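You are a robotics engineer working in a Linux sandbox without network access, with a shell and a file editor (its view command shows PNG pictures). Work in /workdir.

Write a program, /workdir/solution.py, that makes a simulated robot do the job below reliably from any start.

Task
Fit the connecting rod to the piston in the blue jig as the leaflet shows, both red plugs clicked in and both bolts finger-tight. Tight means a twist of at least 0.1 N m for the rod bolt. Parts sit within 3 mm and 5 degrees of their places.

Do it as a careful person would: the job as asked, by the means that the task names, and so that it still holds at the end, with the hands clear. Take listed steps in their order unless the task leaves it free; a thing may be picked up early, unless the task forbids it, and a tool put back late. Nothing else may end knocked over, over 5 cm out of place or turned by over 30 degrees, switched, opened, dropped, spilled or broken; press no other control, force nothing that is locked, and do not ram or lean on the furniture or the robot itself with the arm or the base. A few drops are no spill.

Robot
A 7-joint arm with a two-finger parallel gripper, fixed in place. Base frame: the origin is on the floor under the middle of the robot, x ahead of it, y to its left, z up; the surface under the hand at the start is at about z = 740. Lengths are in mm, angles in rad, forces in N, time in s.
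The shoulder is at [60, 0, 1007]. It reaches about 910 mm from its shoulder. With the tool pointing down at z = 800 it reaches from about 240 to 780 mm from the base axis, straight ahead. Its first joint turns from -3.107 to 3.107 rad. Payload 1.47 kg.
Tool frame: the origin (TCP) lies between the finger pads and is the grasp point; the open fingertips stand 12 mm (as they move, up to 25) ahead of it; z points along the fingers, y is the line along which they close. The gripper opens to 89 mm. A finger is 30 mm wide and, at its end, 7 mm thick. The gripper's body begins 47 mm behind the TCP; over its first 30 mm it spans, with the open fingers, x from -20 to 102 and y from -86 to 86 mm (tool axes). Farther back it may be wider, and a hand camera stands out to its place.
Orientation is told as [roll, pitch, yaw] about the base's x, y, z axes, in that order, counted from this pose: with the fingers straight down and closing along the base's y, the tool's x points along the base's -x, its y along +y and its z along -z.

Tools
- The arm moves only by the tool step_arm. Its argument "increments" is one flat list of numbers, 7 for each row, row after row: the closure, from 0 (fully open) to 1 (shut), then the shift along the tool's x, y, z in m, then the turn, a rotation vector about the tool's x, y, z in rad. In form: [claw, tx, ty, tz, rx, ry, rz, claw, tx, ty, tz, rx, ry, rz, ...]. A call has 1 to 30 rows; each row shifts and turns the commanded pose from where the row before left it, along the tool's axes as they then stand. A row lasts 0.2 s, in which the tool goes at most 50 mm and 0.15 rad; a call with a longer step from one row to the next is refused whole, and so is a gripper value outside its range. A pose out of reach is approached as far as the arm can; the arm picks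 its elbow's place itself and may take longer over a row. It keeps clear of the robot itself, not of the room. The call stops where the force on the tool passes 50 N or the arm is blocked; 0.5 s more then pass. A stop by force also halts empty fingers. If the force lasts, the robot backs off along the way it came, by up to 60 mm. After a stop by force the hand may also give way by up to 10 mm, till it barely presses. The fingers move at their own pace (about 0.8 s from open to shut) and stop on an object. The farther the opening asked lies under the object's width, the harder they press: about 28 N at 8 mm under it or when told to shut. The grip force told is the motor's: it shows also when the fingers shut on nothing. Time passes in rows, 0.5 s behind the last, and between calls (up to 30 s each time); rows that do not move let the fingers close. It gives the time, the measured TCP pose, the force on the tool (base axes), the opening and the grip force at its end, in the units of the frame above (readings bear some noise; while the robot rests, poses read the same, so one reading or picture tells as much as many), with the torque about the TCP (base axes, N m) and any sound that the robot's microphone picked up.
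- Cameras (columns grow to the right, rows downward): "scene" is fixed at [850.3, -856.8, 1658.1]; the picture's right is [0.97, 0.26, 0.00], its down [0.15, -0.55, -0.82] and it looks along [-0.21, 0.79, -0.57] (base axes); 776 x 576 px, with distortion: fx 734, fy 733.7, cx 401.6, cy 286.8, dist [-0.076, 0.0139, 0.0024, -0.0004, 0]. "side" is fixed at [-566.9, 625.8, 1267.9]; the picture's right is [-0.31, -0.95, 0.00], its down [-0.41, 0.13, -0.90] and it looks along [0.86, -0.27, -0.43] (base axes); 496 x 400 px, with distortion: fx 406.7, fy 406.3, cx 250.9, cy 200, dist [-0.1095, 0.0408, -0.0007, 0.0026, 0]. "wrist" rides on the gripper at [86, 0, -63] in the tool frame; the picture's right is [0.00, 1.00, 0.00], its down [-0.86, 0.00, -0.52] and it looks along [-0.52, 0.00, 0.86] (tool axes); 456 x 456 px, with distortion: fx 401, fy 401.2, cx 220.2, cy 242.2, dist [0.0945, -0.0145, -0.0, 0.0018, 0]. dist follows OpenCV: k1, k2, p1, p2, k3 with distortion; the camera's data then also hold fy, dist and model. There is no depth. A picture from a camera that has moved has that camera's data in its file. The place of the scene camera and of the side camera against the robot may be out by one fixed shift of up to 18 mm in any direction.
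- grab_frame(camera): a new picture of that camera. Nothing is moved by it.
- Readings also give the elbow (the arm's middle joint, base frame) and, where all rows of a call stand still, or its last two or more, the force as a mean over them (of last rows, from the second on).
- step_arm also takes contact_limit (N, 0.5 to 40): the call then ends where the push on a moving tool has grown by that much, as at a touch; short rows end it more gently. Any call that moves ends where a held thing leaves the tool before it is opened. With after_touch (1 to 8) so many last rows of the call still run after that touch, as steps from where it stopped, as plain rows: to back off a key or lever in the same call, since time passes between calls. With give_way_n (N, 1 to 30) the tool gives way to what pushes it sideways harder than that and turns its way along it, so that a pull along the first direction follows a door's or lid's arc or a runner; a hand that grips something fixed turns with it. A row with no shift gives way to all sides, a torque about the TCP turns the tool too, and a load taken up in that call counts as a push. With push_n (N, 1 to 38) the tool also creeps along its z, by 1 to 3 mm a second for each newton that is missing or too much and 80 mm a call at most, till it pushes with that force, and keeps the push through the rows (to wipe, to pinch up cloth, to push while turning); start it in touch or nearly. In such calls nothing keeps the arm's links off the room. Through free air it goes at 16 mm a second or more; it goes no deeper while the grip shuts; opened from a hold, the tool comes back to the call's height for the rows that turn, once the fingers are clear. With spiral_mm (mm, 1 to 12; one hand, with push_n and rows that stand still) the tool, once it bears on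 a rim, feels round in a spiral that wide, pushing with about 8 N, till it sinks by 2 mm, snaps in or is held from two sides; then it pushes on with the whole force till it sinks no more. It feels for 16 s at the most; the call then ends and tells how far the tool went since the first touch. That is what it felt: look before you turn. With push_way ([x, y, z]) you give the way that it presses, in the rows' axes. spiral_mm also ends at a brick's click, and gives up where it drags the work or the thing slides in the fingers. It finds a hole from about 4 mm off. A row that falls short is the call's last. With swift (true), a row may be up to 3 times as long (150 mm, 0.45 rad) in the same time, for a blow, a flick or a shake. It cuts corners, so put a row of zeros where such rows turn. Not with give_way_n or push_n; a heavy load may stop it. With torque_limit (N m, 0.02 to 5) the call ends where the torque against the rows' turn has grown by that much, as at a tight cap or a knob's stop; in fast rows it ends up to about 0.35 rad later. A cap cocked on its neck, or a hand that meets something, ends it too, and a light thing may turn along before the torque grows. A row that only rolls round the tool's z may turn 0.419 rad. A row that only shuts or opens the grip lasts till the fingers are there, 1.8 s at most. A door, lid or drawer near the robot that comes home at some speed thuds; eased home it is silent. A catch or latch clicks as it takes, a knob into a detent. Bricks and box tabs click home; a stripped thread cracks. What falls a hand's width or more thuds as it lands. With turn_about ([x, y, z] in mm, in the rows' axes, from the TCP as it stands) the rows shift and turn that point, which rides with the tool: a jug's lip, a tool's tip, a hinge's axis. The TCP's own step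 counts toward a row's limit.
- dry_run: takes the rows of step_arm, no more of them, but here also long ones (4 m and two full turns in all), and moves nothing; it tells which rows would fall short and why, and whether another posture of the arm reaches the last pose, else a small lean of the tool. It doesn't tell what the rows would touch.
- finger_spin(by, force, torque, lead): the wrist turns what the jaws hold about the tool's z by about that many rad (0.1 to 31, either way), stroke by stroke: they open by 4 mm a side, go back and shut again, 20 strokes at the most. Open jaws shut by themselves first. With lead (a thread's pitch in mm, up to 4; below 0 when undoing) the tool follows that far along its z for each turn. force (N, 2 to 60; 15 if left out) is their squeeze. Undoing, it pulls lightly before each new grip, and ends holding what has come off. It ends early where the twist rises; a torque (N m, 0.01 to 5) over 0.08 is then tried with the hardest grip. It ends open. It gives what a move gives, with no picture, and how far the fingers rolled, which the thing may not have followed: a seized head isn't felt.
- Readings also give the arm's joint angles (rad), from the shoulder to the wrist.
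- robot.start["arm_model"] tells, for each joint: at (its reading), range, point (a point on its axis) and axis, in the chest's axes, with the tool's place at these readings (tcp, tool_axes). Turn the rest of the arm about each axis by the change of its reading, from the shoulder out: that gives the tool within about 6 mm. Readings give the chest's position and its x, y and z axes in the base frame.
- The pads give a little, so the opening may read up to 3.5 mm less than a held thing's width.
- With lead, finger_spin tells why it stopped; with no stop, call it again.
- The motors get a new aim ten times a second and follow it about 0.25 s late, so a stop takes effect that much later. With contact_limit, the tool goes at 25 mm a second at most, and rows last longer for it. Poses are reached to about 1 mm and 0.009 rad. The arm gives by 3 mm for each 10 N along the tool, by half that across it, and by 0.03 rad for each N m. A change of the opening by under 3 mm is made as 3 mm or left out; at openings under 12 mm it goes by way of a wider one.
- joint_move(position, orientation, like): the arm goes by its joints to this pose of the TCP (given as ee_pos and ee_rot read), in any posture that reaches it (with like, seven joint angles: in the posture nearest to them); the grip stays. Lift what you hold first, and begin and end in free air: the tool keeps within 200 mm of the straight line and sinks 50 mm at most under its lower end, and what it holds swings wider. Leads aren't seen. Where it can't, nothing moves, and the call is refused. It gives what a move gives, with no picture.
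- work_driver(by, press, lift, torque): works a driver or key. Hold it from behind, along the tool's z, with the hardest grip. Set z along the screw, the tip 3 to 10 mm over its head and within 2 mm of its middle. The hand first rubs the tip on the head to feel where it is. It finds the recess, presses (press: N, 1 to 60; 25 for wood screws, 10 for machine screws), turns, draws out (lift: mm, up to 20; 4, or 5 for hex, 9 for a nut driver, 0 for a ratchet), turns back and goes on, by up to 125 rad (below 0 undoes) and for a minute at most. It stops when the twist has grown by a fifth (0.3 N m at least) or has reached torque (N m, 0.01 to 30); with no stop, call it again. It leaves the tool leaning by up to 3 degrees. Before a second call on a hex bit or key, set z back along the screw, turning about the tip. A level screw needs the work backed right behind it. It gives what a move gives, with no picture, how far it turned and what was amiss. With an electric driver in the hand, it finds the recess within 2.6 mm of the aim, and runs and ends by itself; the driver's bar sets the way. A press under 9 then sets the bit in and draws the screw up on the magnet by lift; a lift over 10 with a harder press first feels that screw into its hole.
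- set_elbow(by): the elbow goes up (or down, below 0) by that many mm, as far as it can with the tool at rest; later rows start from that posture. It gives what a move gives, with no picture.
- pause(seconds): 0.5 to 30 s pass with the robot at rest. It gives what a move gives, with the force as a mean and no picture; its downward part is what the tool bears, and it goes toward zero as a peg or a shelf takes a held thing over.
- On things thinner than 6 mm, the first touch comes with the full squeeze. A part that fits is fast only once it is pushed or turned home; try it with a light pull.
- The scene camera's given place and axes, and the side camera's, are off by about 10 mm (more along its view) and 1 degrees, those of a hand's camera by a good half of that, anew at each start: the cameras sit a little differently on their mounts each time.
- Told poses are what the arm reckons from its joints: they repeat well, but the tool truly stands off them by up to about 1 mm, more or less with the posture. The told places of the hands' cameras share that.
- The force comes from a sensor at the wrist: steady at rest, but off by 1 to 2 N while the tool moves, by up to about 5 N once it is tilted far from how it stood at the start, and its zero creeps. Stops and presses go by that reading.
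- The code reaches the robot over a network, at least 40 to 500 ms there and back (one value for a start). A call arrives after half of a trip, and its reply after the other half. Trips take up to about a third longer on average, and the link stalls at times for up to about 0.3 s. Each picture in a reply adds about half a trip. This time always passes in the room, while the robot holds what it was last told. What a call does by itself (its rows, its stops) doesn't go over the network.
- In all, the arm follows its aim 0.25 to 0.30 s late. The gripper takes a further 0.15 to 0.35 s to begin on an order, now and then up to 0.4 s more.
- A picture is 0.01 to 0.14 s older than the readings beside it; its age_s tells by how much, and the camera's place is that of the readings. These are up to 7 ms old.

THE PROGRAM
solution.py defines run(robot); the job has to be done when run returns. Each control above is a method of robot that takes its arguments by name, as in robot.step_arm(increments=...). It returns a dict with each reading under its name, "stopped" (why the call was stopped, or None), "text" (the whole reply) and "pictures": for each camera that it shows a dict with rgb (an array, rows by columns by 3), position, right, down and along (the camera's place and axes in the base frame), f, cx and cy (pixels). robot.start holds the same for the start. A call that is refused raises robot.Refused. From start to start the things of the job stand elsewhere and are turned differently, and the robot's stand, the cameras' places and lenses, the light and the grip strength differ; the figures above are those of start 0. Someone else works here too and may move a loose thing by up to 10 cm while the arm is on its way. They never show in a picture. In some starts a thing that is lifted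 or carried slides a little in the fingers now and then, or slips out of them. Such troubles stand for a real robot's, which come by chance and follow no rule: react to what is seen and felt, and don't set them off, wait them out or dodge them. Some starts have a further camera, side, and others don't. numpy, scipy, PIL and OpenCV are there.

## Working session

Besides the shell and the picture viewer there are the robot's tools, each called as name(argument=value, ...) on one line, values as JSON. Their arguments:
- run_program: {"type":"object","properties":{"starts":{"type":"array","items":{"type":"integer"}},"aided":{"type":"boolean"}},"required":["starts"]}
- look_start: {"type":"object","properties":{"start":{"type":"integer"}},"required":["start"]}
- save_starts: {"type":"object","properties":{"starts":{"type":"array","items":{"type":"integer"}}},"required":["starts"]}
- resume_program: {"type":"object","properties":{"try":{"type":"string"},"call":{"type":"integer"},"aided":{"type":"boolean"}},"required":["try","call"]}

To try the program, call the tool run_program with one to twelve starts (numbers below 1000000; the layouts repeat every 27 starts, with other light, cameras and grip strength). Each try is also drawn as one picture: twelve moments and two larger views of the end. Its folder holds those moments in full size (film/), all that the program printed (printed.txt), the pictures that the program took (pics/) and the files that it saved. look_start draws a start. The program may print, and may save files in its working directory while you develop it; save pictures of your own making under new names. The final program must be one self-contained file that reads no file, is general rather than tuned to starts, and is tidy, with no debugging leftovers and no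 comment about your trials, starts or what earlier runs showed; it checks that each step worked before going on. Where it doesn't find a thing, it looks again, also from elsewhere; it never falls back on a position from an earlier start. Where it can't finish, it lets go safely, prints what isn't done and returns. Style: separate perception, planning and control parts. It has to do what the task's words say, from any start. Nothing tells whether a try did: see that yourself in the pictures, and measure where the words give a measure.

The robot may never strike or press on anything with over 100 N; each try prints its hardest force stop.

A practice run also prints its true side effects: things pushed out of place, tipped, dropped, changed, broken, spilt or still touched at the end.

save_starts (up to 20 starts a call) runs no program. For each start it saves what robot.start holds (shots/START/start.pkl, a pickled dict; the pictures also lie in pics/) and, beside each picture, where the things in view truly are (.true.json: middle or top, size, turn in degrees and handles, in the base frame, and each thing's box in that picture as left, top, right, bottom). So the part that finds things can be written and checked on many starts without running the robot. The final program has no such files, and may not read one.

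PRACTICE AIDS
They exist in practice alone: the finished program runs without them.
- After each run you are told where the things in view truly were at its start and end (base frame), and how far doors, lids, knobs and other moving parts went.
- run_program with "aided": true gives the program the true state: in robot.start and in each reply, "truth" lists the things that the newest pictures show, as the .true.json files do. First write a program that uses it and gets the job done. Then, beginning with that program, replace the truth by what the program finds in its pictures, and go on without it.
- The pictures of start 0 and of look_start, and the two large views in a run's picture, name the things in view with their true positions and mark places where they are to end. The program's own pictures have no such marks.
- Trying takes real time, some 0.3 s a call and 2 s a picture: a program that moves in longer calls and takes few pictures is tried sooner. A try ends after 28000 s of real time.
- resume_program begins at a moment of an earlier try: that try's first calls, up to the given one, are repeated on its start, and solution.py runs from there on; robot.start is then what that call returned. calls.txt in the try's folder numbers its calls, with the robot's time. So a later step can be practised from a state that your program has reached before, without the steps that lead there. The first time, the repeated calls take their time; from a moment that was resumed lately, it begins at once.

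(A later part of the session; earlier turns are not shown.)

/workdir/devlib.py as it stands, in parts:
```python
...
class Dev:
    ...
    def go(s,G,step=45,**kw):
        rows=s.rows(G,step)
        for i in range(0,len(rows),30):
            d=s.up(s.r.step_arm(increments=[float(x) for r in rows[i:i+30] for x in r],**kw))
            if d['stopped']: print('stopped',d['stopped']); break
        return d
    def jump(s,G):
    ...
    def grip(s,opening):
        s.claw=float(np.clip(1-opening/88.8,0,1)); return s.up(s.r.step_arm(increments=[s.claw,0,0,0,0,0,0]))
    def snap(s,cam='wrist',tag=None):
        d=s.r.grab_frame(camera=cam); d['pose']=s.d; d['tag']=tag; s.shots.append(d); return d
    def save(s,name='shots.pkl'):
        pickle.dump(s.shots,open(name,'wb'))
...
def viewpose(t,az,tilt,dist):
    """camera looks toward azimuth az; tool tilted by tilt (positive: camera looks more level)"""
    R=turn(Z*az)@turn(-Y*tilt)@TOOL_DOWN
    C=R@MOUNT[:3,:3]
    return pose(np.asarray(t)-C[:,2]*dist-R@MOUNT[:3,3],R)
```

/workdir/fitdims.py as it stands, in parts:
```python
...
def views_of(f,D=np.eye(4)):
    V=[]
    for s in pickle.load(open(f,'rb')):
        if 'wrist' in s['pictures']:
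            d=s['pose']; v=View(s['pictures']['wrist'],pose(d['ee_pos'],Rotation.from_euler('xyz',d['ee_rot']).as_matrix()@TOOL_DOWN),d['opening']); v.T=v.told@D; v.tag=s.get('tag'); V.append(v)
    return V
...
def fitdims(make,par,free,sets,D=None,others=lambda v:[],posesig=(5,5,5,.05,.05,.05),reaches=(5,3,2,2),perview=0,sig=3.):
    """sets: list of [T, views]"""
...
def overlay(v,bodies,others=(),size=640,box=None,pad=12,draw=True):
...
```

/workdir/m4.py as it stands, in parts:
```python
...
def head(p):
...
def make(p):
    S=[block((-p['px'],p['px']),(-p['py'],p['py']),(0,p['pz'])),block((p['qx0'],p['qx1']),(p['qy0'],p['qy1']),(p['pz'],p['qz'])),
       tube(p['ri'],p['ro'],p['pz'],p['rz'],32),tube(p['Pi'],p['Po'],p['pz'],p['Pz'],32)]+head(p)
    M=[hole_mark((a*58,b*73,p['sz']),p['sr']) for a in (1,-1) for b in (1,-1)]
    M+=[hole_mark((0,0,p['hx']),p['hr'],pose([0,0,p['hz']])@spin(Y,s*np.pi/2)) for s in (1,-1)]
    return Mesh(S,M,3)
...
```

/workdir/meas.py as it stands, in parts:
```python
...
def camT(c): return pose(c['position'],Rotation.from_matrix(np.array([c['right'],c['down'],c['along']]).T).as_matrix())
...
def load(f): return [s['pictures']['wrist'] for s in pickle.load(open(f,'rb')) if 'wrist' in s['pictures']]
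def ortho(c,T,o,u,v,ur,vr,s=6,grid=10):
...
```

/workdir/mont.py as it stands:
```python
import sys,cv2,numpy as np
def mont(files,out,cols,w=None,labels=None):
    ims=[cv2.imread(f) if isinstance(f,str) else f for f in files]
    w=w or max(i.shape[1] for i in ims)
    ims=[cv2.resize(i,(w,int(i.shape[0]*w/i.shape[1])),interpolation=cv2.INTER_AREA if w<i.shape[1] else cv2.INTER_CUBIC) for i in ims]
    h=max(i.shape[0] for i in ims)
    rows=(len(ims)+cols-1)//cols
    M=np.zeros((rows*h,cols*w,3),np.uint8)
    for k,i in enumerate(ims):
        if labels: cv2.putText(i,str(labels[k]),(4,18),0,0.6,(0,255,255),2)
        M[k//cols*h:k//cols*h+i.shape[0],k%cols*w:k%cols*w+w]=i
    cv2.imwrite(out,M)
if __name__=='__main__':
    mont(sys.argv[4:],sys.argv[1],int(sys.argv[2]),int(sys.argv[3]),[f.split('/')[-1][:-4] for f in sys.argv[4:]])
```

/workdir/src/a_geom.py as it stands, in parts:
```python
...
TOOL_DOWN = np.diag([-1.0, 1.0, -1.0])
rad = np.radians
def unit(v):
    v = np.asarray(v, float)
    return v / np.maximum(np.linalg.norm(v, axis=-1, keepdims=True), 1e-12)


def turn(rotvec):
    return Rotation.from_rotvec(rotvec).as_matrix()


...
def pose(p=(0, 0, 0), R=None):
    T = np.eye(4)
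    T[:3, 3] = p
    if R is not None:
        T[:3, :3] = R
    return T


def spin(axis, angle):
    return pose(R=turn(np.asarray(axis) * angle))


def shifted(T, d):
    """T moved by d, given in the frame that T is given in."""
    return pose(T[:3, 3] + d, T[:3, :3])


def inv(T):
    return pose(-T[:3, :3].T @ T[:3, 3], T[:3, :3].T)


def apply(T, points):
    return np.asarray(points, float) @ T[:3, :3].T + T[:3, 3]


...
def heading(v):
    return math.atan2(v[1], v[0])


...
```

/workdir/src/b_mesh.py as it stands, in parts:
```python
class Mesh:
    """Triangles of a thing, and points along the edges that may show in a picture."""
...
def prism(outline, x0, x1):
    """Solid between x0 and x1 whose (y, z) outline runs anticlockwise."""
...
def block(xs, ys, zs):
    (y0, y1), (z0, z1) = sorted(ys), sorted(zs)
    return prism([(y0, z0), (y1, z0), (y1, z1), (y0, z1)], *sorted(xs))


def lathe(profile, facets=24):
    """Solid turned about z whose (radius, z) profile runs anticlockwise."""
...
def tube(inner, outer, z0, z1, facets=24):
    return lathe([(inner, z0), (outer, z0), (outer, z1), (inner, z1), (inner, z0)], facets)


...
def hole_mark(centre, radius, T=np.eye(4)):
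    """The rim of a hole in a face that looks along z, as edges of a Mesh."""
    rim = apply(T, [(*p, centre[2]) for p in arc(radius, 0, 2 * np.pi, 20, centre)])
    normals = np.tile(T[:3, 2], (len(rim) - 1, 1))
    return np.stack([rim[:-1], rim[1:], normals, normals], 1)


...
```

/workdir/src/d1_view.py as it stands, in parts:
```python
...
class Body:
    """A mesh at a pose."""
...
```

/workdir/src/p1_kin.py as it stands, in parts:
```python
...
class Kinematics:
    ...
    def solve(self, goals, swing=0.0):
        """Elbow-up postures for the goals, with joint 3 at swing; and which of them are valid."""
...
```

View /workdir/v/a.png

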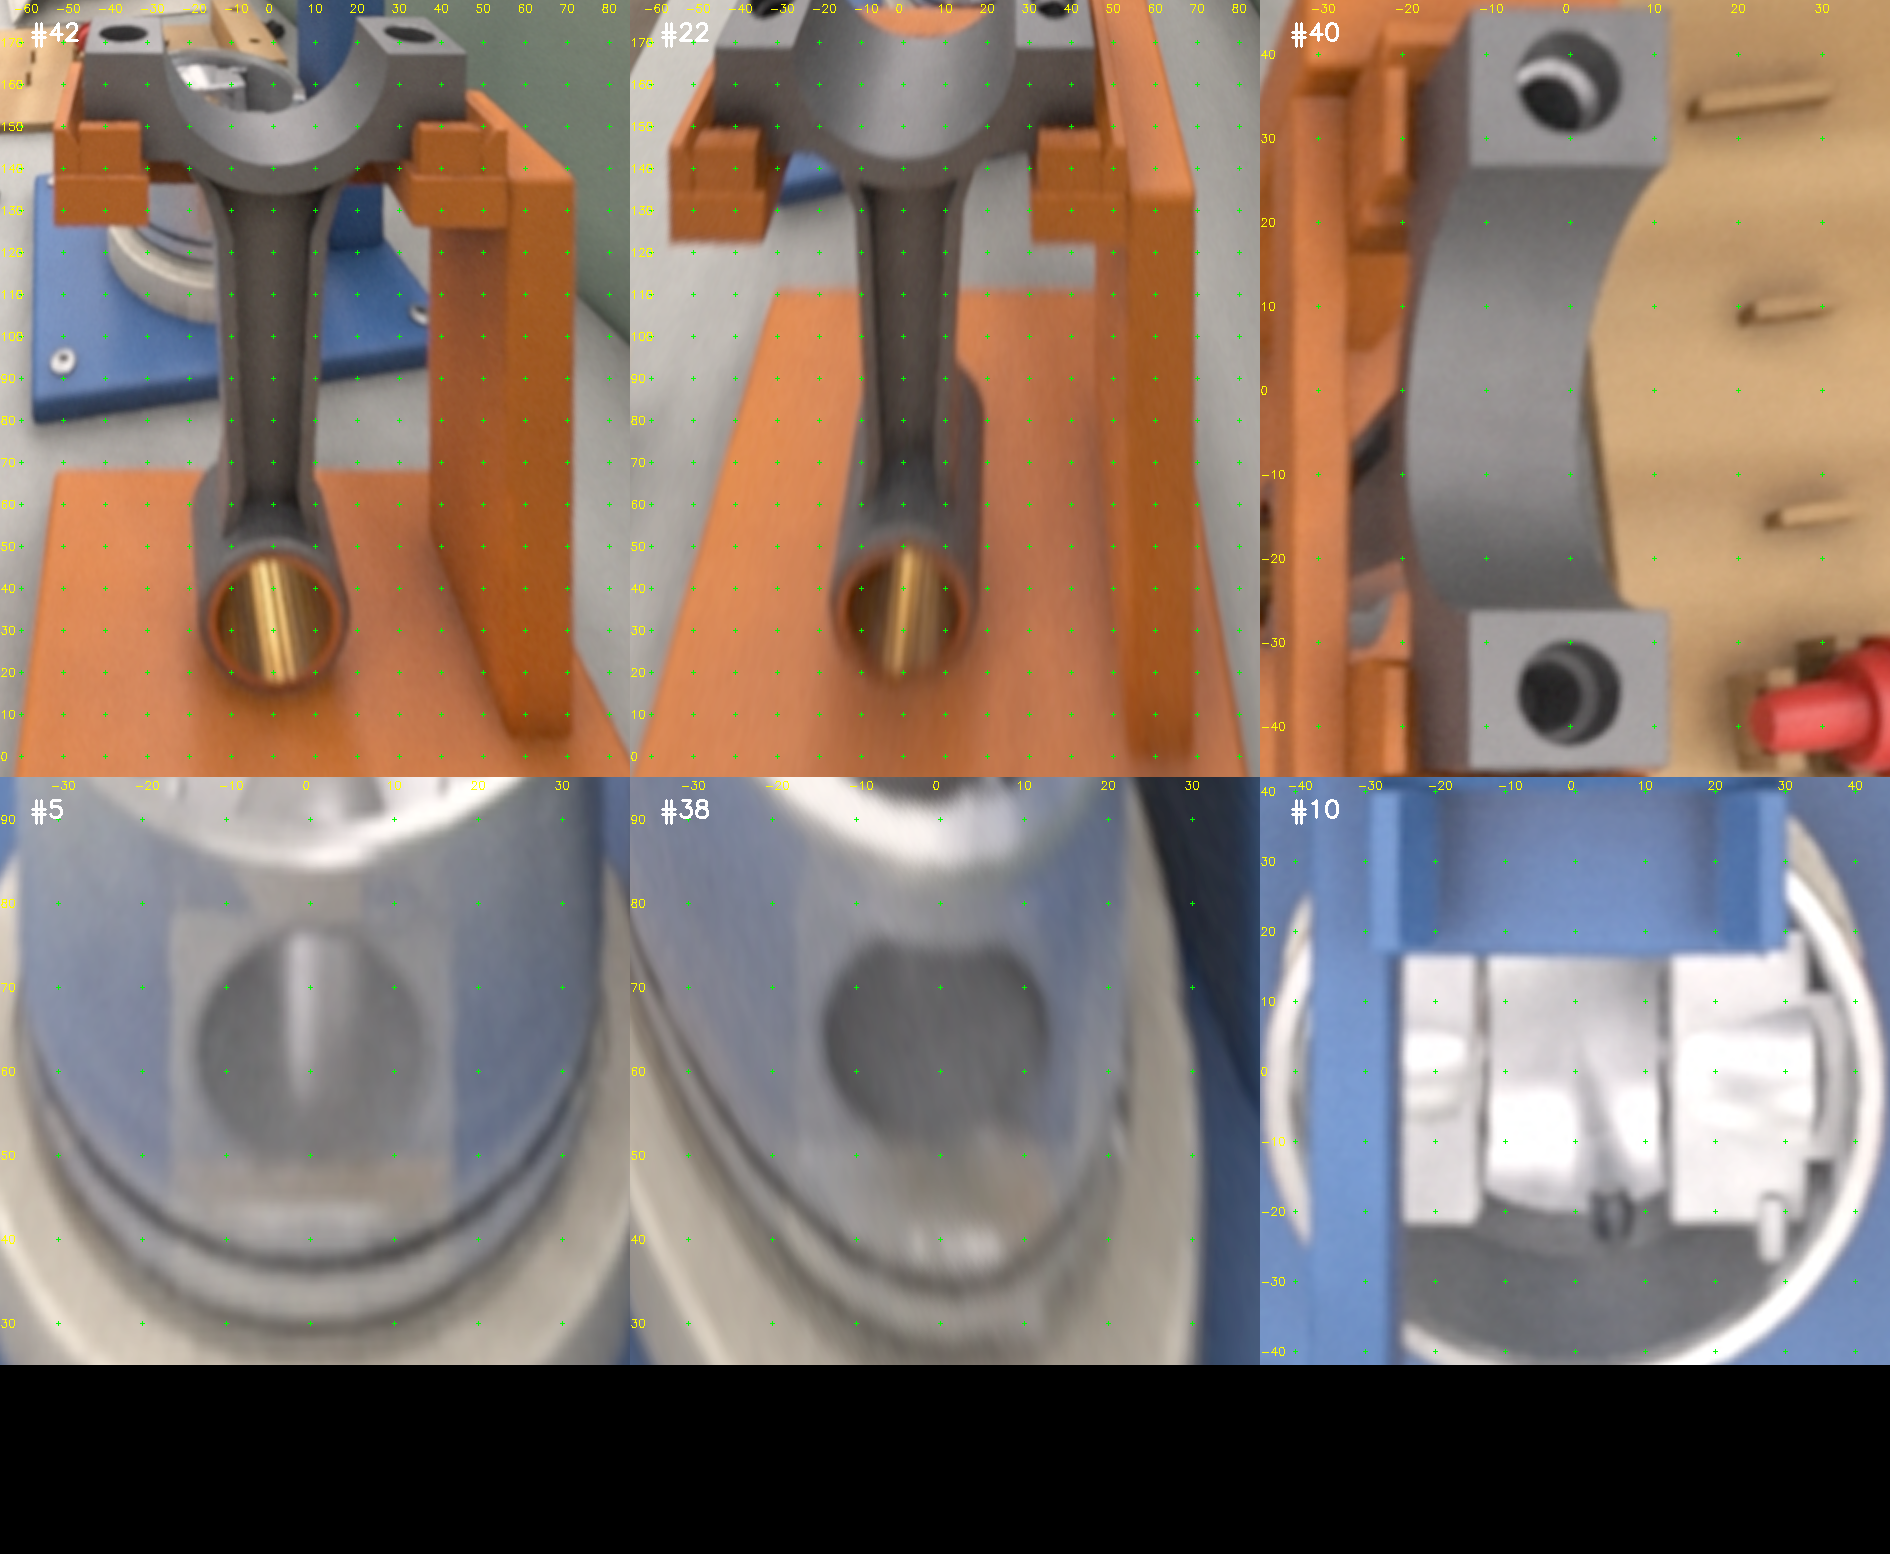

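```bash
cd /workdir
cat > e4.py <<'E'
def run(robot):
    import io,contextlib
    with open('log.txt','w') as f, contextlib.redirect_stdout(f): main(robot)
def main(robot):
    a=Dev(robot)
    J=pose([636,-90,740],turn(-Z*np.pi/2))
    sc=robot.start['pictures']['scene']
    a.jump(pose([400,-40,1100],turn(Z*np.pi/2)@TOOL_DOWN))
    al=unit(sc['along']*[1,1,0]); h=heading(al)
    for k,yaw in enumerate((h+np.pi,h+np.pi/2)):
        G=pose(sc['position']+al*290+[0,0,-230],turn(Z*yaw)@TOOL_DOWN)
        if a.jump(G):
            for o in ((88.8,40,12) if k==0 else (88.8,)):
                a.grip(o); a.snap('scene',tag='hand')
    a.jump(pose([560,-500,1000],turn(Z*np.pi)@TOOL_DOWN))
    for o in (0,14,24,34,50,70,88.8): a.grip(o); a.snap(tag='fingers')
    def view(t,az,tilt,dist,tag=None,zmin=950):
        G=J@viewpose(t,rad(az),rad(tilt),dist)
        w=apply(inv(J)@G,[[0,0,-250],[102,0,-63],[0,86,-60],[0,-86,-60]])
        if w[0,1]>95 or w[1:,1].max()>135 or G[2,3]<zmin: print('skip',az,tilt,dist,w.round(),G[2,3]); return
        if not a.K.solve(G)[1][0]: return
        if a.T[2,3]<990: a.go(shifted(a.T,[0,0,1000-a.T[2,3]]))
        if G[2,3]<990:
            if a.jump(shifted(G,[0,0,1000-G[2,3]])): a.go(G); a.snap(tag=tag)
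        elif a.jump(G): a.snap(tag=tag)
    for az in (45,0,-45,-135,180,135):
        view([0,0,90],az,0,280,'jig')
        view([0,0,70],az,15 if az>=0 else -20,330,'jig')
    L=lambda p: apply(inv(J),p)
    for az in (30,-30,-90,-150,150):
        view(L([687,-236,850]),az,0,230,'stand')
    for name,p,z,azs in (('core',[604,-482,768],830,(30,-30,-90,180,140)),('arch',[678,-453,753],830,(30,-30,150)),('U',[753,-464,753],830,(40,140)),('plugR',[520,-362,767],830,(0,-90,-130,180,130)),
        ('cap',[507,-143,757],900,(0,-45,45,180,135)),('pin',[584,182,761],840,(0,45,135,180)),('bolts',[671,121,755],840,(45,135,180)),('sleeve',[516,146,756],830,(0,45,135,-90)),('plugL',[600,108,767],840,(0,45,-90))):
        for az in azs:
            for tilt,dist in ((0,170),(20,200),(0,250)):
                n=len(a.shots); view(L(p),az,tilt,dist,name,z)
                if len(a.shots)>n: break
    a.save()
E
cat src/a_geom.py src/p1_kin.py devlib.py e4.py > solution.py
```

```text
(no output)
```

run_program(starts=[1])

```text
start 1: the program ran to its end; ended at 227 s after 160 calls; force stops 0; side effects: none; picture: runs/008_start1/film.png
truly, at the start (base frame, mm): connecting rod middle [687.0, -236.0, 831.0], turned -75.0 degrees; rod bearing cap middle [507.0, -143.0, 757.0], turned -137.0 degrees; bare piston middle [636.0, -90.0, 790.0], turned -90.0 degrees; gudgeon pin middle [584.0, 182.0, 761.0], turned -88.0 degrees; bearing shell middle [753.0, -464.0, 753.0], turned 173.0 degrees; bearing shell middle [678.0, -453.0, 753.0], turned -98.0 degrees; yellow transit core middle [604.0, -482.0, 768.0], turned 36.0 degrees; dowel sleeve middle [515.0, -11.0, 748.0], turned -128.0 degrees; dowel sleeve middle [516.0, 146.0, 756.0], turned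 -11.0 degrees; red pin plug middle [600.0, 108.0, 767.0], turned 79.0 degrees; red pin plug middle [520.0, -362.0, 767.0], turned 84.0 degrees; rod bolt middle [700.0, 167.0, 755.0], turned 76.0 degrees; rod bolt middle [671.0, 121.0, 755.0], turned 138.0 degrees; rod leaflet middle [623.0, 454.0, 873.0], turned -95.0 degrees
truly, at the end (base frame, mm): connecting rod middle [687.0, -236.0, 831.0], turned -75.0 degrees; rod bearing cap middle [507.0, -143.0, 757.0], turned -137.0 degrees; bare piston middle [636.0, -90.0, 790.0], turned -90.0 degrees; gudgeon pin middle [584.0, 182.0, 761.0], turned -88.0 degrees; bearing shell middle [753.0, -464.0, 753.0], turned 173.0 degrees; bearing shell middle [678.0, -453.0, 753.0], turned -98.0 degrees; yellow transit core middle [604.0, -482.0, 768.0], turned 36.0 degrees; dowel sleeve middle [515.0, -11.0, 748.0], turned -128.0 degrees; dowel sleeve middle [516.0, 146.0, 756.0], turned -11.0 degrees; red pin plug middle [600.0, 108.0, 767.0], turned 79.0 degrees; red pin plug middle [520.0, -362.0, 767.0], turned 84.0 degrees; rod bolt middle [700.0, 167.0, 755.0], turned 76.0 degrees; rod bolt middle [671.0, 121.0, 755.0], turned 138.0 degrees; wide parts board middle [620.0, 110.0, 759.0], turned -94.0 degrees; rod leaflet middle [626.0, 459.0, 873.0], turned -94.0 degrees; orange rod stand middle [696.0, -233.0, 816.0], turned -75.0 degrees
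```

```bash
cd /workdir; cat > m6.py <<'E'
exec(open('meas.py').read())
S=pickle.load(open('runs/008_start1/shots.pkl','rb'))
ims=[]
for k,s in enumerate(S):
    if s['tag']=='hand':
        c=s['pictures']['scene']; d=s['pose']; T=pose(d['ee_pos'],Rotation.from_euler('xyz',d['ee_rot']).as_matrix()@TOOL_DOWN)
        Tc=inv(T)@camT(c); print(Tc[:3,3],d['opening'])
        ims.append(ortho(c,Tc,[0,0,0],Y if k<3 else X,-Z,(-120,120),(-50,250),2.6,20))
print([(i,s['tag']) for i,s in enumerate(S)][::3])
mont(ims,'v/a.png',len(ims))
E
python3 m6.py; grep -c jump runs/008_start1/log.txt; grep -i -E 'refus|stop|no ik' runs/008_start1/log.txt
```

```text
[-289.54   -0.19 -230.78] 88.7
[-289.64   -0.22 -230.68] 40.5
[-289.64   -0.22 -230.68] 11.6
[  -0.16  290.88 -229.52] 88.7
[(0, 'hand'), (3, 'hand'), (6, 'fingers'), (9, 'fingers'), (12, 'jig'), (15, 'jig'), (18, 'jig'), (21, 'jig'), (24, 'stand'), (27, 'plugR'), (30, 'plugR'), (33, 'cap'), (36, 'cap'), (39, 'pin'), (42, 'bolts'), (45, 'sleeve'), (48, 'plugL')]
43
no ik [-0.79  1.29  0.    0.53  0.    2.08 -0.79]
no ik [-0.52  1.3   0.    0.53 -0.37  1.95 -1.71]
```

View /workdir/v/a.png

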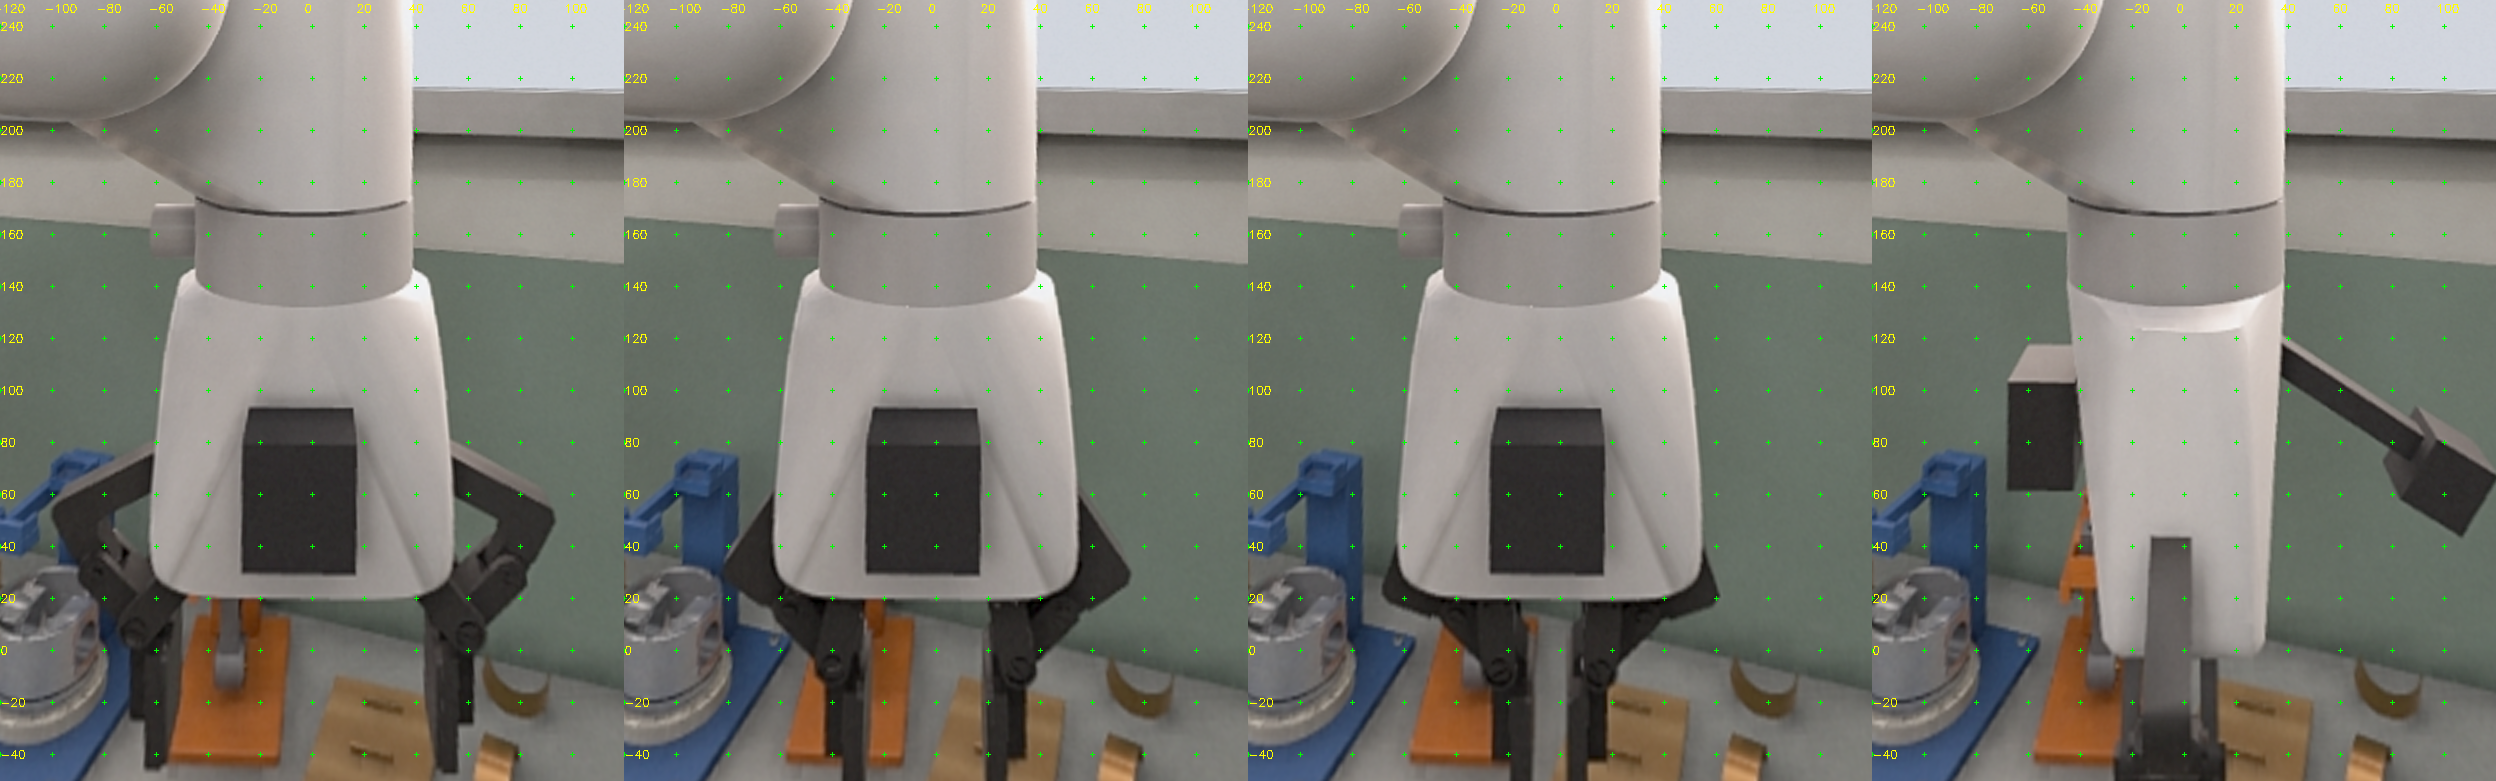

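```bash
cd /workdir
cat > m7.py <<'E'
exec(open('m4.py').read().split("if __name__")[0])
par,_,_=pickle.load(open('jig4.pkl','rb'))
V=views_of('runs/008_start1/shots.pkl')
J=pose([636,-90,740],turn(-Z*np.pi/2))
sets=[[J,[v for v in V if v.tag=='jig']]]
_,D=fitdims(make,par,[],sets,np.eye(4),reaches=(24,16,8,4,2,2),posesig=(1,1,1,.003,.003,.01),perview=.3)
pickle.dump((D,sets[0][0]),open('jig1.pkl','wb'))
for v in V: v.T=v.told@D
P=dict(core=[604,-482,768],arch=[678,-453,753],U=[753,-464,753],plugR=[520,-362,767],cap=[507,-143,757],pin=[584,182,761],bolts=[671,121,755],sleeve=[516,146,756],plugL=[600,108,767])
R=dict(core=36,arch=30,U=30,plugR=25,cap=42,pin=32,bolts=25,sleeve=10,plugL=25)
ims=[];lab=[]
for i,v in enumerate(V):
    if v.tag in P:
        c=np.array(P[v.tag]);r=R[v.tag]; ims.append(overlay(v,[],box=c+np.array([v.T[:3,0]*r,-v.T[:3,0]*r]),size=330,pad=5)); lab.append('%d %s'%(i,v.tag))
mont(ims,'v/a.png',6,None,lab)
E
python3 m7.py
```

```text
score 0.492 
  pose [636.47 -89.66 740.98] [  0.08  -0.11 -89.91]
  perview rms [0.11 0.15 0.32]
  D [ 0.72 -0.66 -0.62] [-0.34  0.11 -0.19]
```

View /workdir/v/a.png

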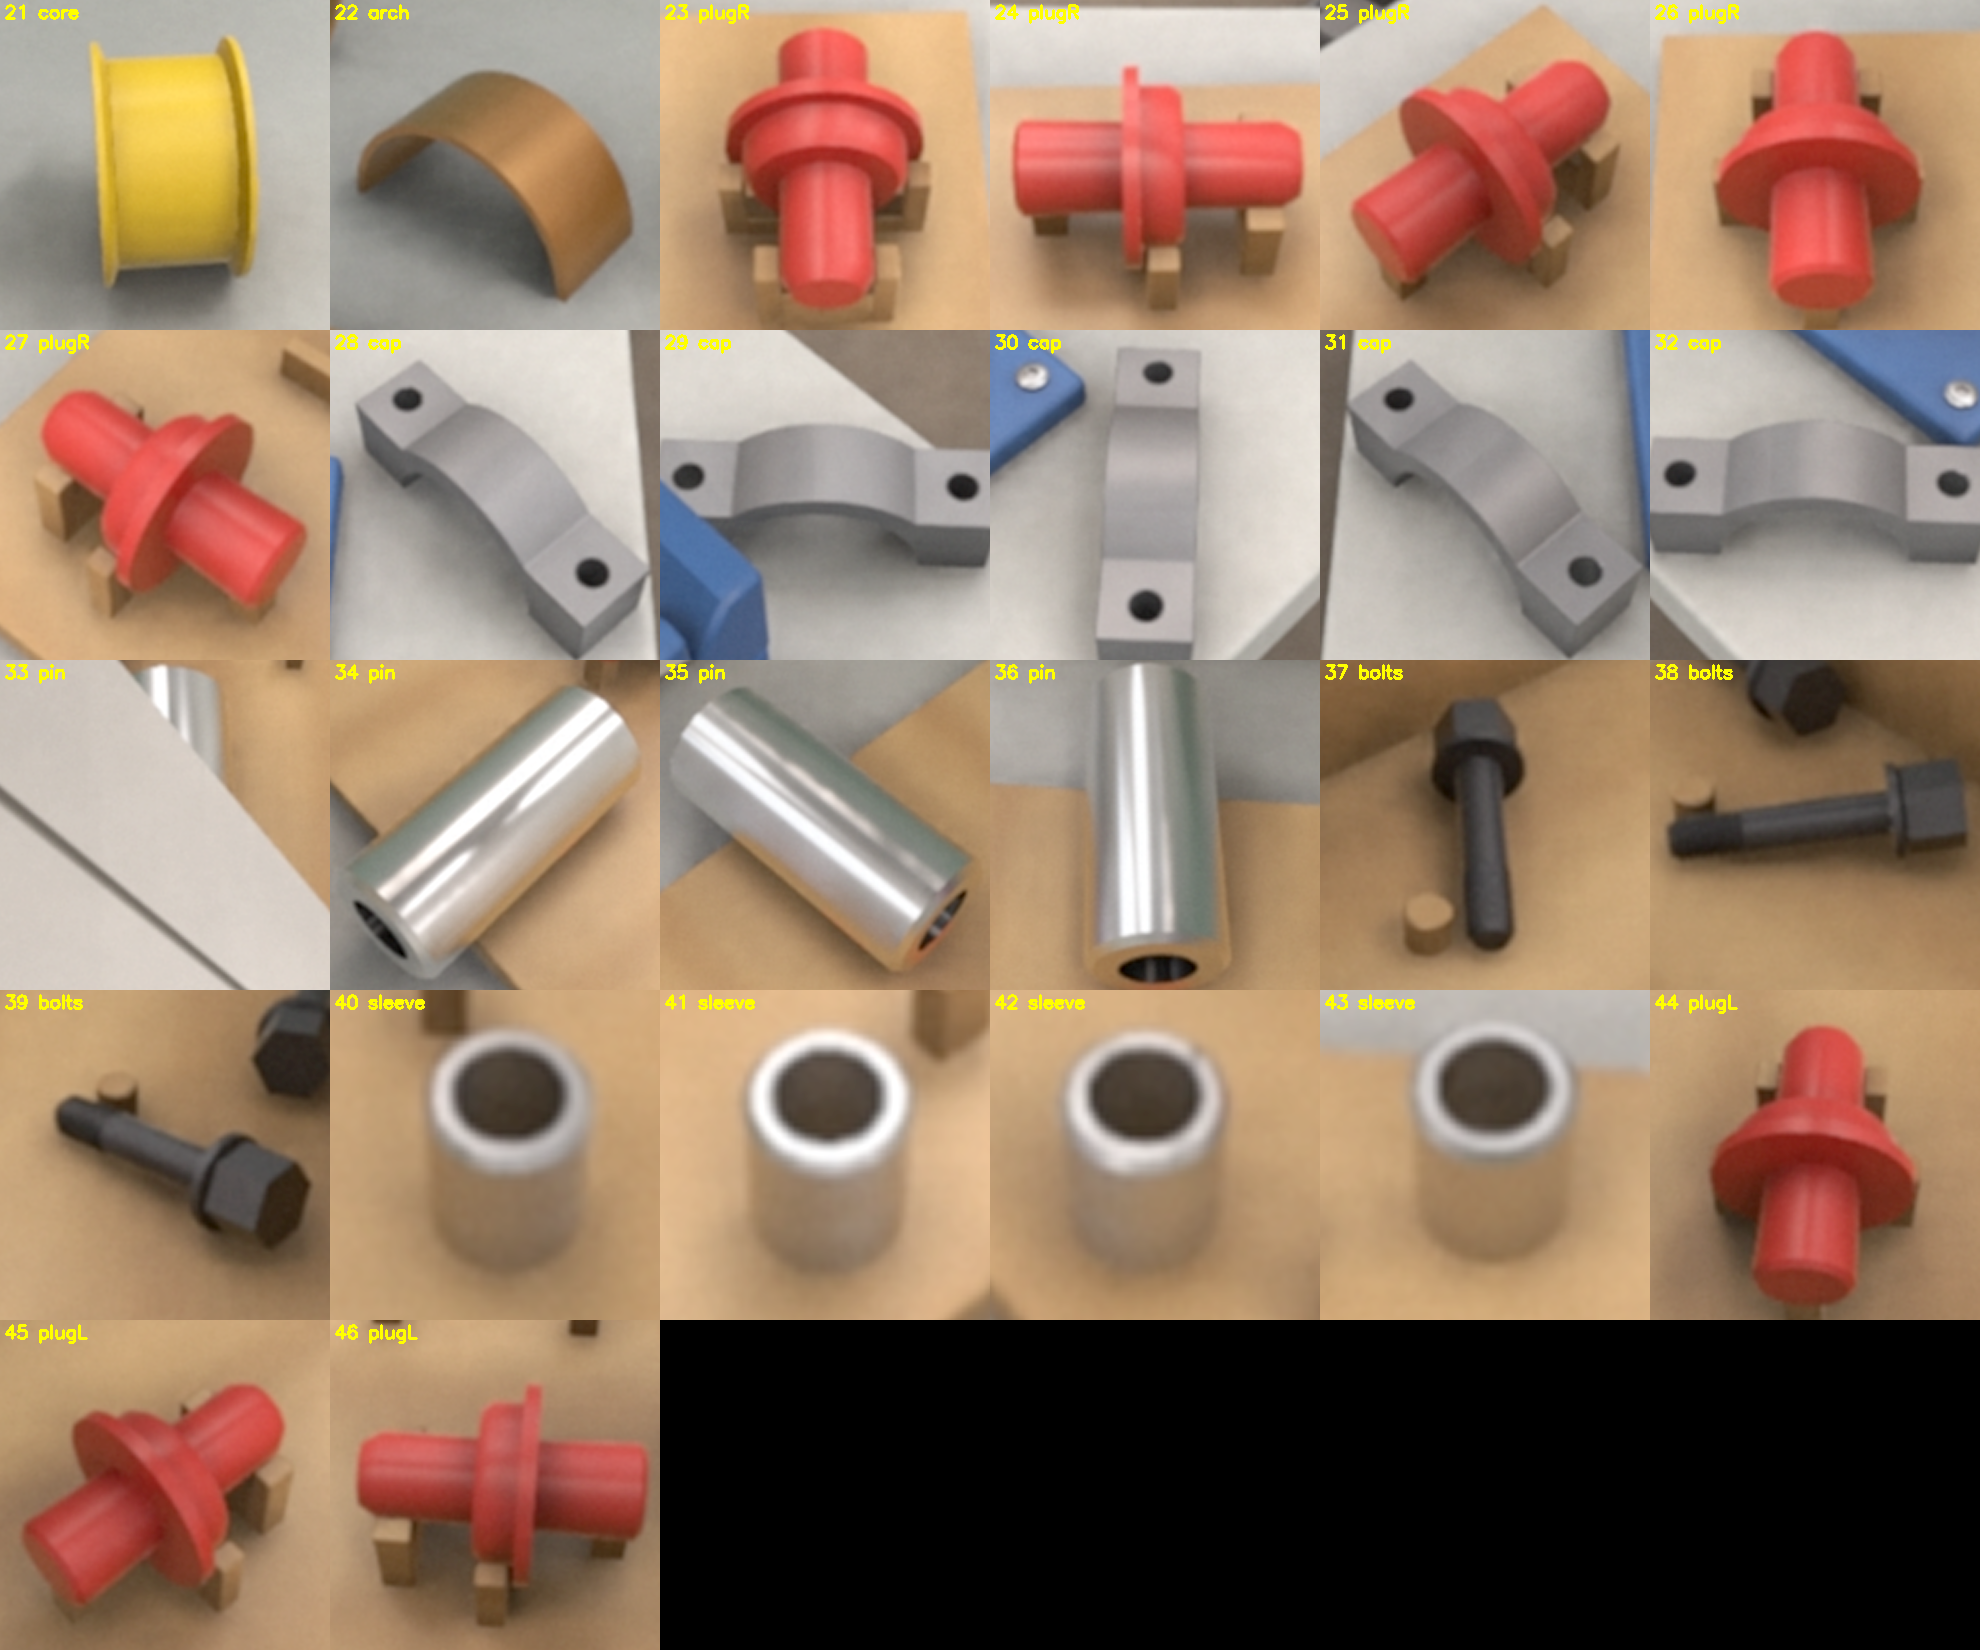

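```bash
cd /workdir; cat > m8.py <<'E'
exec(open('m4.py').read().split("if __name__")[0])
jp,D4,J4=pickle.load(open('jig4.pkl','rb')); D1,J1=pickle.load(open('jig1.pkl','rb'))
V1=views_of('runs/008_start1/shots.pkl',D1); V7=views_of('runs/007_start4/shots.pkl',D4); V6=views_of('runs/006_start4/shots.pkl',D4)
T1=lambda t:[v for v in V1 if v.tag==t]
def P(p,yaw,R=np.eye(4)): return pose(np.array(p)+[0,0,.7],turn(Z*rad(yaw)))@R
ims=[]
def go(name,make,par,sets,fixed=(),show=2,**k):
    print(name)
    fitdims(make,par,[],sets,reaches=(8,5,3),posesig=(2,2,1,.05,.05,.05))
    par,_=fitdims(make,par,[k for k in par if k not in fixed],sets,perview=.25,posesig=(1,1,1,.02,.02,.02),sig=1,**k)
    for T,vs in sets[:show]: ims.append(overlay(vs[-1],[Body(make(par),T)],size=400,pad=5))
    return par
plug=lambda p: Mesh([lathe([(0,p['k0']),(p['kr']-.8,p['k0']),(p['kr'],p['k0']+.8),(p['kr'],p['f0']),(p['fr'],p['f0']),(p['fr'],0),(p['sr'],0),(p['sr'],p['s1']-.8),(p['sr']-.8,p['s1']),(p['tr'],p['s1']),(p['tr'],p['t1']-2.5),(p['tc'],p['t1']),(0,p['t1'])],32)],spacing=1.5)
go('plug',plug,dict(k0=-20,kr=7.5,f0=-2.3,fr=16,sr=13.2,s1=7,tr=6.8,t1=26,tc=5.3),[[P([520,-362,767],84,Z_TO_X@pose([0,0,-3])),T1('plugR')],[P([600,108,767],79+180,Z_TO_X@pose([0,0,-3])),T1('plugL')]])
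def cap(p):
    a=math.asin(p['h']/p['ro'])
    return Mesh([prism([(p['ri'],0),(p['l'],0),(p['l'],p['h'])]+arc(p['ro'],a,np.pi-a,10)+[(-p['l'],p['h']),(-p['l'],0)]+arc(p['ri'],np.pi,0,16)[:-1],-p['w'],p['w'])],[hole_mark((0,s*p['hy'],p['h']),p['hr']) for s in(1,-1)])
go('cap',cap,dict(ri=26.5,l=45.5,h=22,ro=33.5,w=12,hy=36.3,hr=3.8),[[P([507,-143,740],-137),T1('cap')]])
pin=lambda p: Mesh([lathe([(p['ri'],-p['l']),(p['r']-p['c'],-p['l']),(p['r'],p['c']-p['l']),(p['r'],p['l']-p['c']),(p['r']-p['c'],p['l']),(p['ri'],p['l']),(p['ri'],-p['l'])],32)])
go('pin',pin,dict(ri=7.3,r=13.5,l=32,c=1),[[P([584,182,761.5],-88,Z_TO_X),T1('pin')[1:]],[P([462,97,761.5],112,Z_TO_X),V6[24:27]]])
go('sleeve',pin,dict(ri=3.8,r=5.7,l=8,c=.6),[[P([516,146,756],0),T1('sleeve')],[P([548,58,748],0),V6[24:28]]],reaches=(3,2,2))
def bolt(p):
    hexa=apply(spin(Z,p['a']/10),lathe([(0,p['f']),(p['hr'],p['f']),(p['hr'],p['top']),(0,p['top'])],6))
    return Mesh([lathe([(0,p['tip']),(p['r']-.8,p['tip']),(p['r'],p['tip']+.8),(p['r'],0),(p['fr'],0),(p['fr'],p['f']),(0,p['f'])],20),hexa],spacing=1.5)
B=spin(Y,rad(83))@pose([0,0,13])
for yaw in (48,228):
  go('bolt',bolt,dict(tip=-37.5,r=3.3,fr=8.5,f=1.5,hr=7.5,top=11.5,a=0),[[P([671,121,755],yaw,B),T1('bolts')]])
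core=lambda p: Mesh([lathe([(0,-p['w']),(p['fr'],-p['w']),(p['fr'],-p['i']),(p['r'],-p['i']),(p['r'],p['i']),(p['fr'],p['i']),(p['fr'],p['w']),(0,p['w'])],32)])
go('core',core,dict(w=16,fr=28,i=13,r=24.3),[[P([604,-482,768],36,Z_TO_X),T1('core')],[P([551,-480,768],63,Z_TO_X),V6[16:18]+V6[13:15]]])
shell=lambda p: Mesh([prism(arc(p['ro'],0,np.pi,16)+arc(p['ri'],np.pi,0,16),-p['w'],p['w'])])
go('shell',shell,dict(ro=26.4,ri=24.5,w=12),[[P([452,-404,740],-68),V6[13:17]],[P([347,-165,766.4],-69,spin(X,np.pi)),V6[20:22]+[V6[9],V6[11]]],[P([678,-453,740],-98),T1('arch')]])
def rod(p):
    a=math.asin(p['h']/p['ro'])
    big=prism([(p['ri'],0),(p['l'],0),(p['l'],p['h'])]+arc(p['ro'],a,np.pi-a,10)+[(-p['l'],p['h']),(-p['l'],0)]+arc(p['ri'],np.pi,0,16)[:-1],-p['w'],p['w'])
    shank=prism([(-p['s1'],p['sz']),(p['s1'],p['sz']),(p['s0'],-42),(p['s2'],-30),(-p['s2'],-30),(-p['s0'],-42)],-p['sw'],p['sw'])
    return Mesh([apply(spin(X,np.pi),big),shank,apply(pose([0,0,-p['cc']])@Z_TO_X,tube(p['bi'],p['bo'],-p['bw'],p['bw'],32))],[hole_mark((0,s*p['hy'],0),p['hr']) for s in(1,-1)])
def stand(p):
    q=dict(jp); 
    S=[block((-p['px'],p['px']),(p['py0'],p['py1']),(0,p['pz'])),block((p['qx0'],p['qx1']),(p['qy0'],p['qy1']),(p['pz'],p['qz']))]+[x+[0,0,p['dz']] for x in head(q)]
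    return Mesh(S,spacing=3)
sets=[[P([460,-187,740],-99),V7[21:26]+V6[9:12]],[P([687,-236,740],-75),T1('stand')]]
sp=go('stand',stand,dict(px=45,py0=-60,py1=80,pz=10,qx0=-25.5,qx1=17.5,qy0=52.3,qy1=67.5,qz=141,dz=-28.5),sets)
sm=stand(sp)
go('rod',rod,dict(ri=26.5,l=45.5,h=26,ro=33.5,w=12,hy=36.3,hr=6,s1=9,sz=-120,s0=12,s2=16,sw=8,cc=136,bi=14,bo=18,bw=12),[[s[0]@pose([0,0,168]),s[1]] for s in sets],fixed=('sz','h'),others=lambda v:[Body(sm,s[0]) for s in sets if v in s[1]])
mont(ims,'v/a.png',5)
E
python3 m8.py | grep -v -E '^  (perview)' | awk '/^score/{n++} !/^score/&&!/^  pose/{n=0;print} n==2{print}'
```

```text
plug
score 0.455 k0=-19.99(0.05) kr=7.74(0.03) f0=-2.59(0.04) fr=16.44(0.04) sr=13.04(0.05) s1=6.80(0.05) tr=7.08(0.03) t1=25.96(0.07) tc=5.36(0.09)
  pose [ 520.41 -364.66  767.58] [-90.67  84.7    0.71]
  pose [600.3  111.99 767.75] [ 67.96  89.36 -26.37]
cap
score 0.629 ri=26.65(0.13) l=45.45(0.06) h=23.70(0.15) ro=33.80(0.11) w=11.89(0.03) hy=36.52(0.07) hr=4.18(0.05)
  pose [ 507.46 -142.77  741.03] [   0.23    0.15 -137.35]
pin
score 0.462 ri=7.17(0.07) r=13.55(0.03) l=32.11(0.06) c=1.48(0.04)
  pose [583.27 182.42 762.14] [ -84.25   87.57 -172.37]
  pose [462.15  96.2  761.98] [  89.39   84.86 -158.62]
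sleeve
score 0.564 ri=3.99(0.04) r=5.58(0.03) l=9.19(0.08) c=1.52(0.04)
  pose [515.3  146.35 755.64] [ 0.01  0.09 -3.05]
  pose [547.18  57.42 749.2 ] [-2.5  -1.93  2.08]
bolt
score 0.036 tip=-38.21(0.46) r=3.09(0.20) fr=8.95(0.21) f=-0.06(0.31) hr=7.62(0.22) top=12.16(0.54) a=0.34(0.40)
  pose [681.46 129.08 757.44] [ 3.16 79.3  55.32]
bolt
score 0.050 tip=-37.33(0.66) r=3.42(0.20) fr=7.48(0.30) f=0.09(0.32) hr=6.85(0.24) top=9.98(0.47) a=0.23(0.52)
  pose [663.8  110.84 757.38] [   5.06   79.5  -127.58]
core
score 0.614 w=15.70(0.05) fr=26.01(0.22) i=13.63(0.04) r=24.33(0.07)
  pose [ 605.03 -483.44  767.71] [-166.1    89.2  -130.86]
  pose [ 552.44 -480.53  764.25] [-93.22  84.88 -30.55]
shell
score 0.617 ro=26.30(0.04) ri=24.43(0.04) w=11.82(0.02)
  pose [ 451.72 -404.9   740.03] [ -0.6    0.01 -68.18]
  pose [ 347.38 -165.7   766.51] [-179.98    0.18  -69.02]
  pose [ 678.72 -452.68  740.75] [  0.26  -0.26 -97.85]
stand
score 0.382 px=44.52(0.02) py0=-59.46(0.06) py1=79.72(0.07) pz=8.96(0.10) qx0=-25.51(0.04) qx1=17.69(0.04) qy0=53.11(0.04) qy1=67.44(0.04) qz=139.63(0.11) dz=-29.78(0.10)
  pose [ 459.68 -186.86  742.57] [ -0.17   0.04 -99.  ]
  pose [ 686.89 -235.68  742.62] [ -0.08  -0.1  -74.65]
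rod
score 0.566 ri=26.68(0.02) l=45.51(0.04) ro=33.61(0.06) w=11.95(0.01) hy=36.50(0.03) hr=6.19(0.02) s1=9.33(0.09) s0=13.78(0.07) s2=20.44(0.24) sw=7.70(0.07) cc=135.33(0.14) bi=13.92(0.08) bo=18.18(0.05) bw=11.93(0.04)
  pose [ 460.17 -187.08  908.45] [ -0.09  -0.01 -98.99]
  pose [ 686.99 -235.42  908.24] [  0.13  -0.11 -74.57]
```

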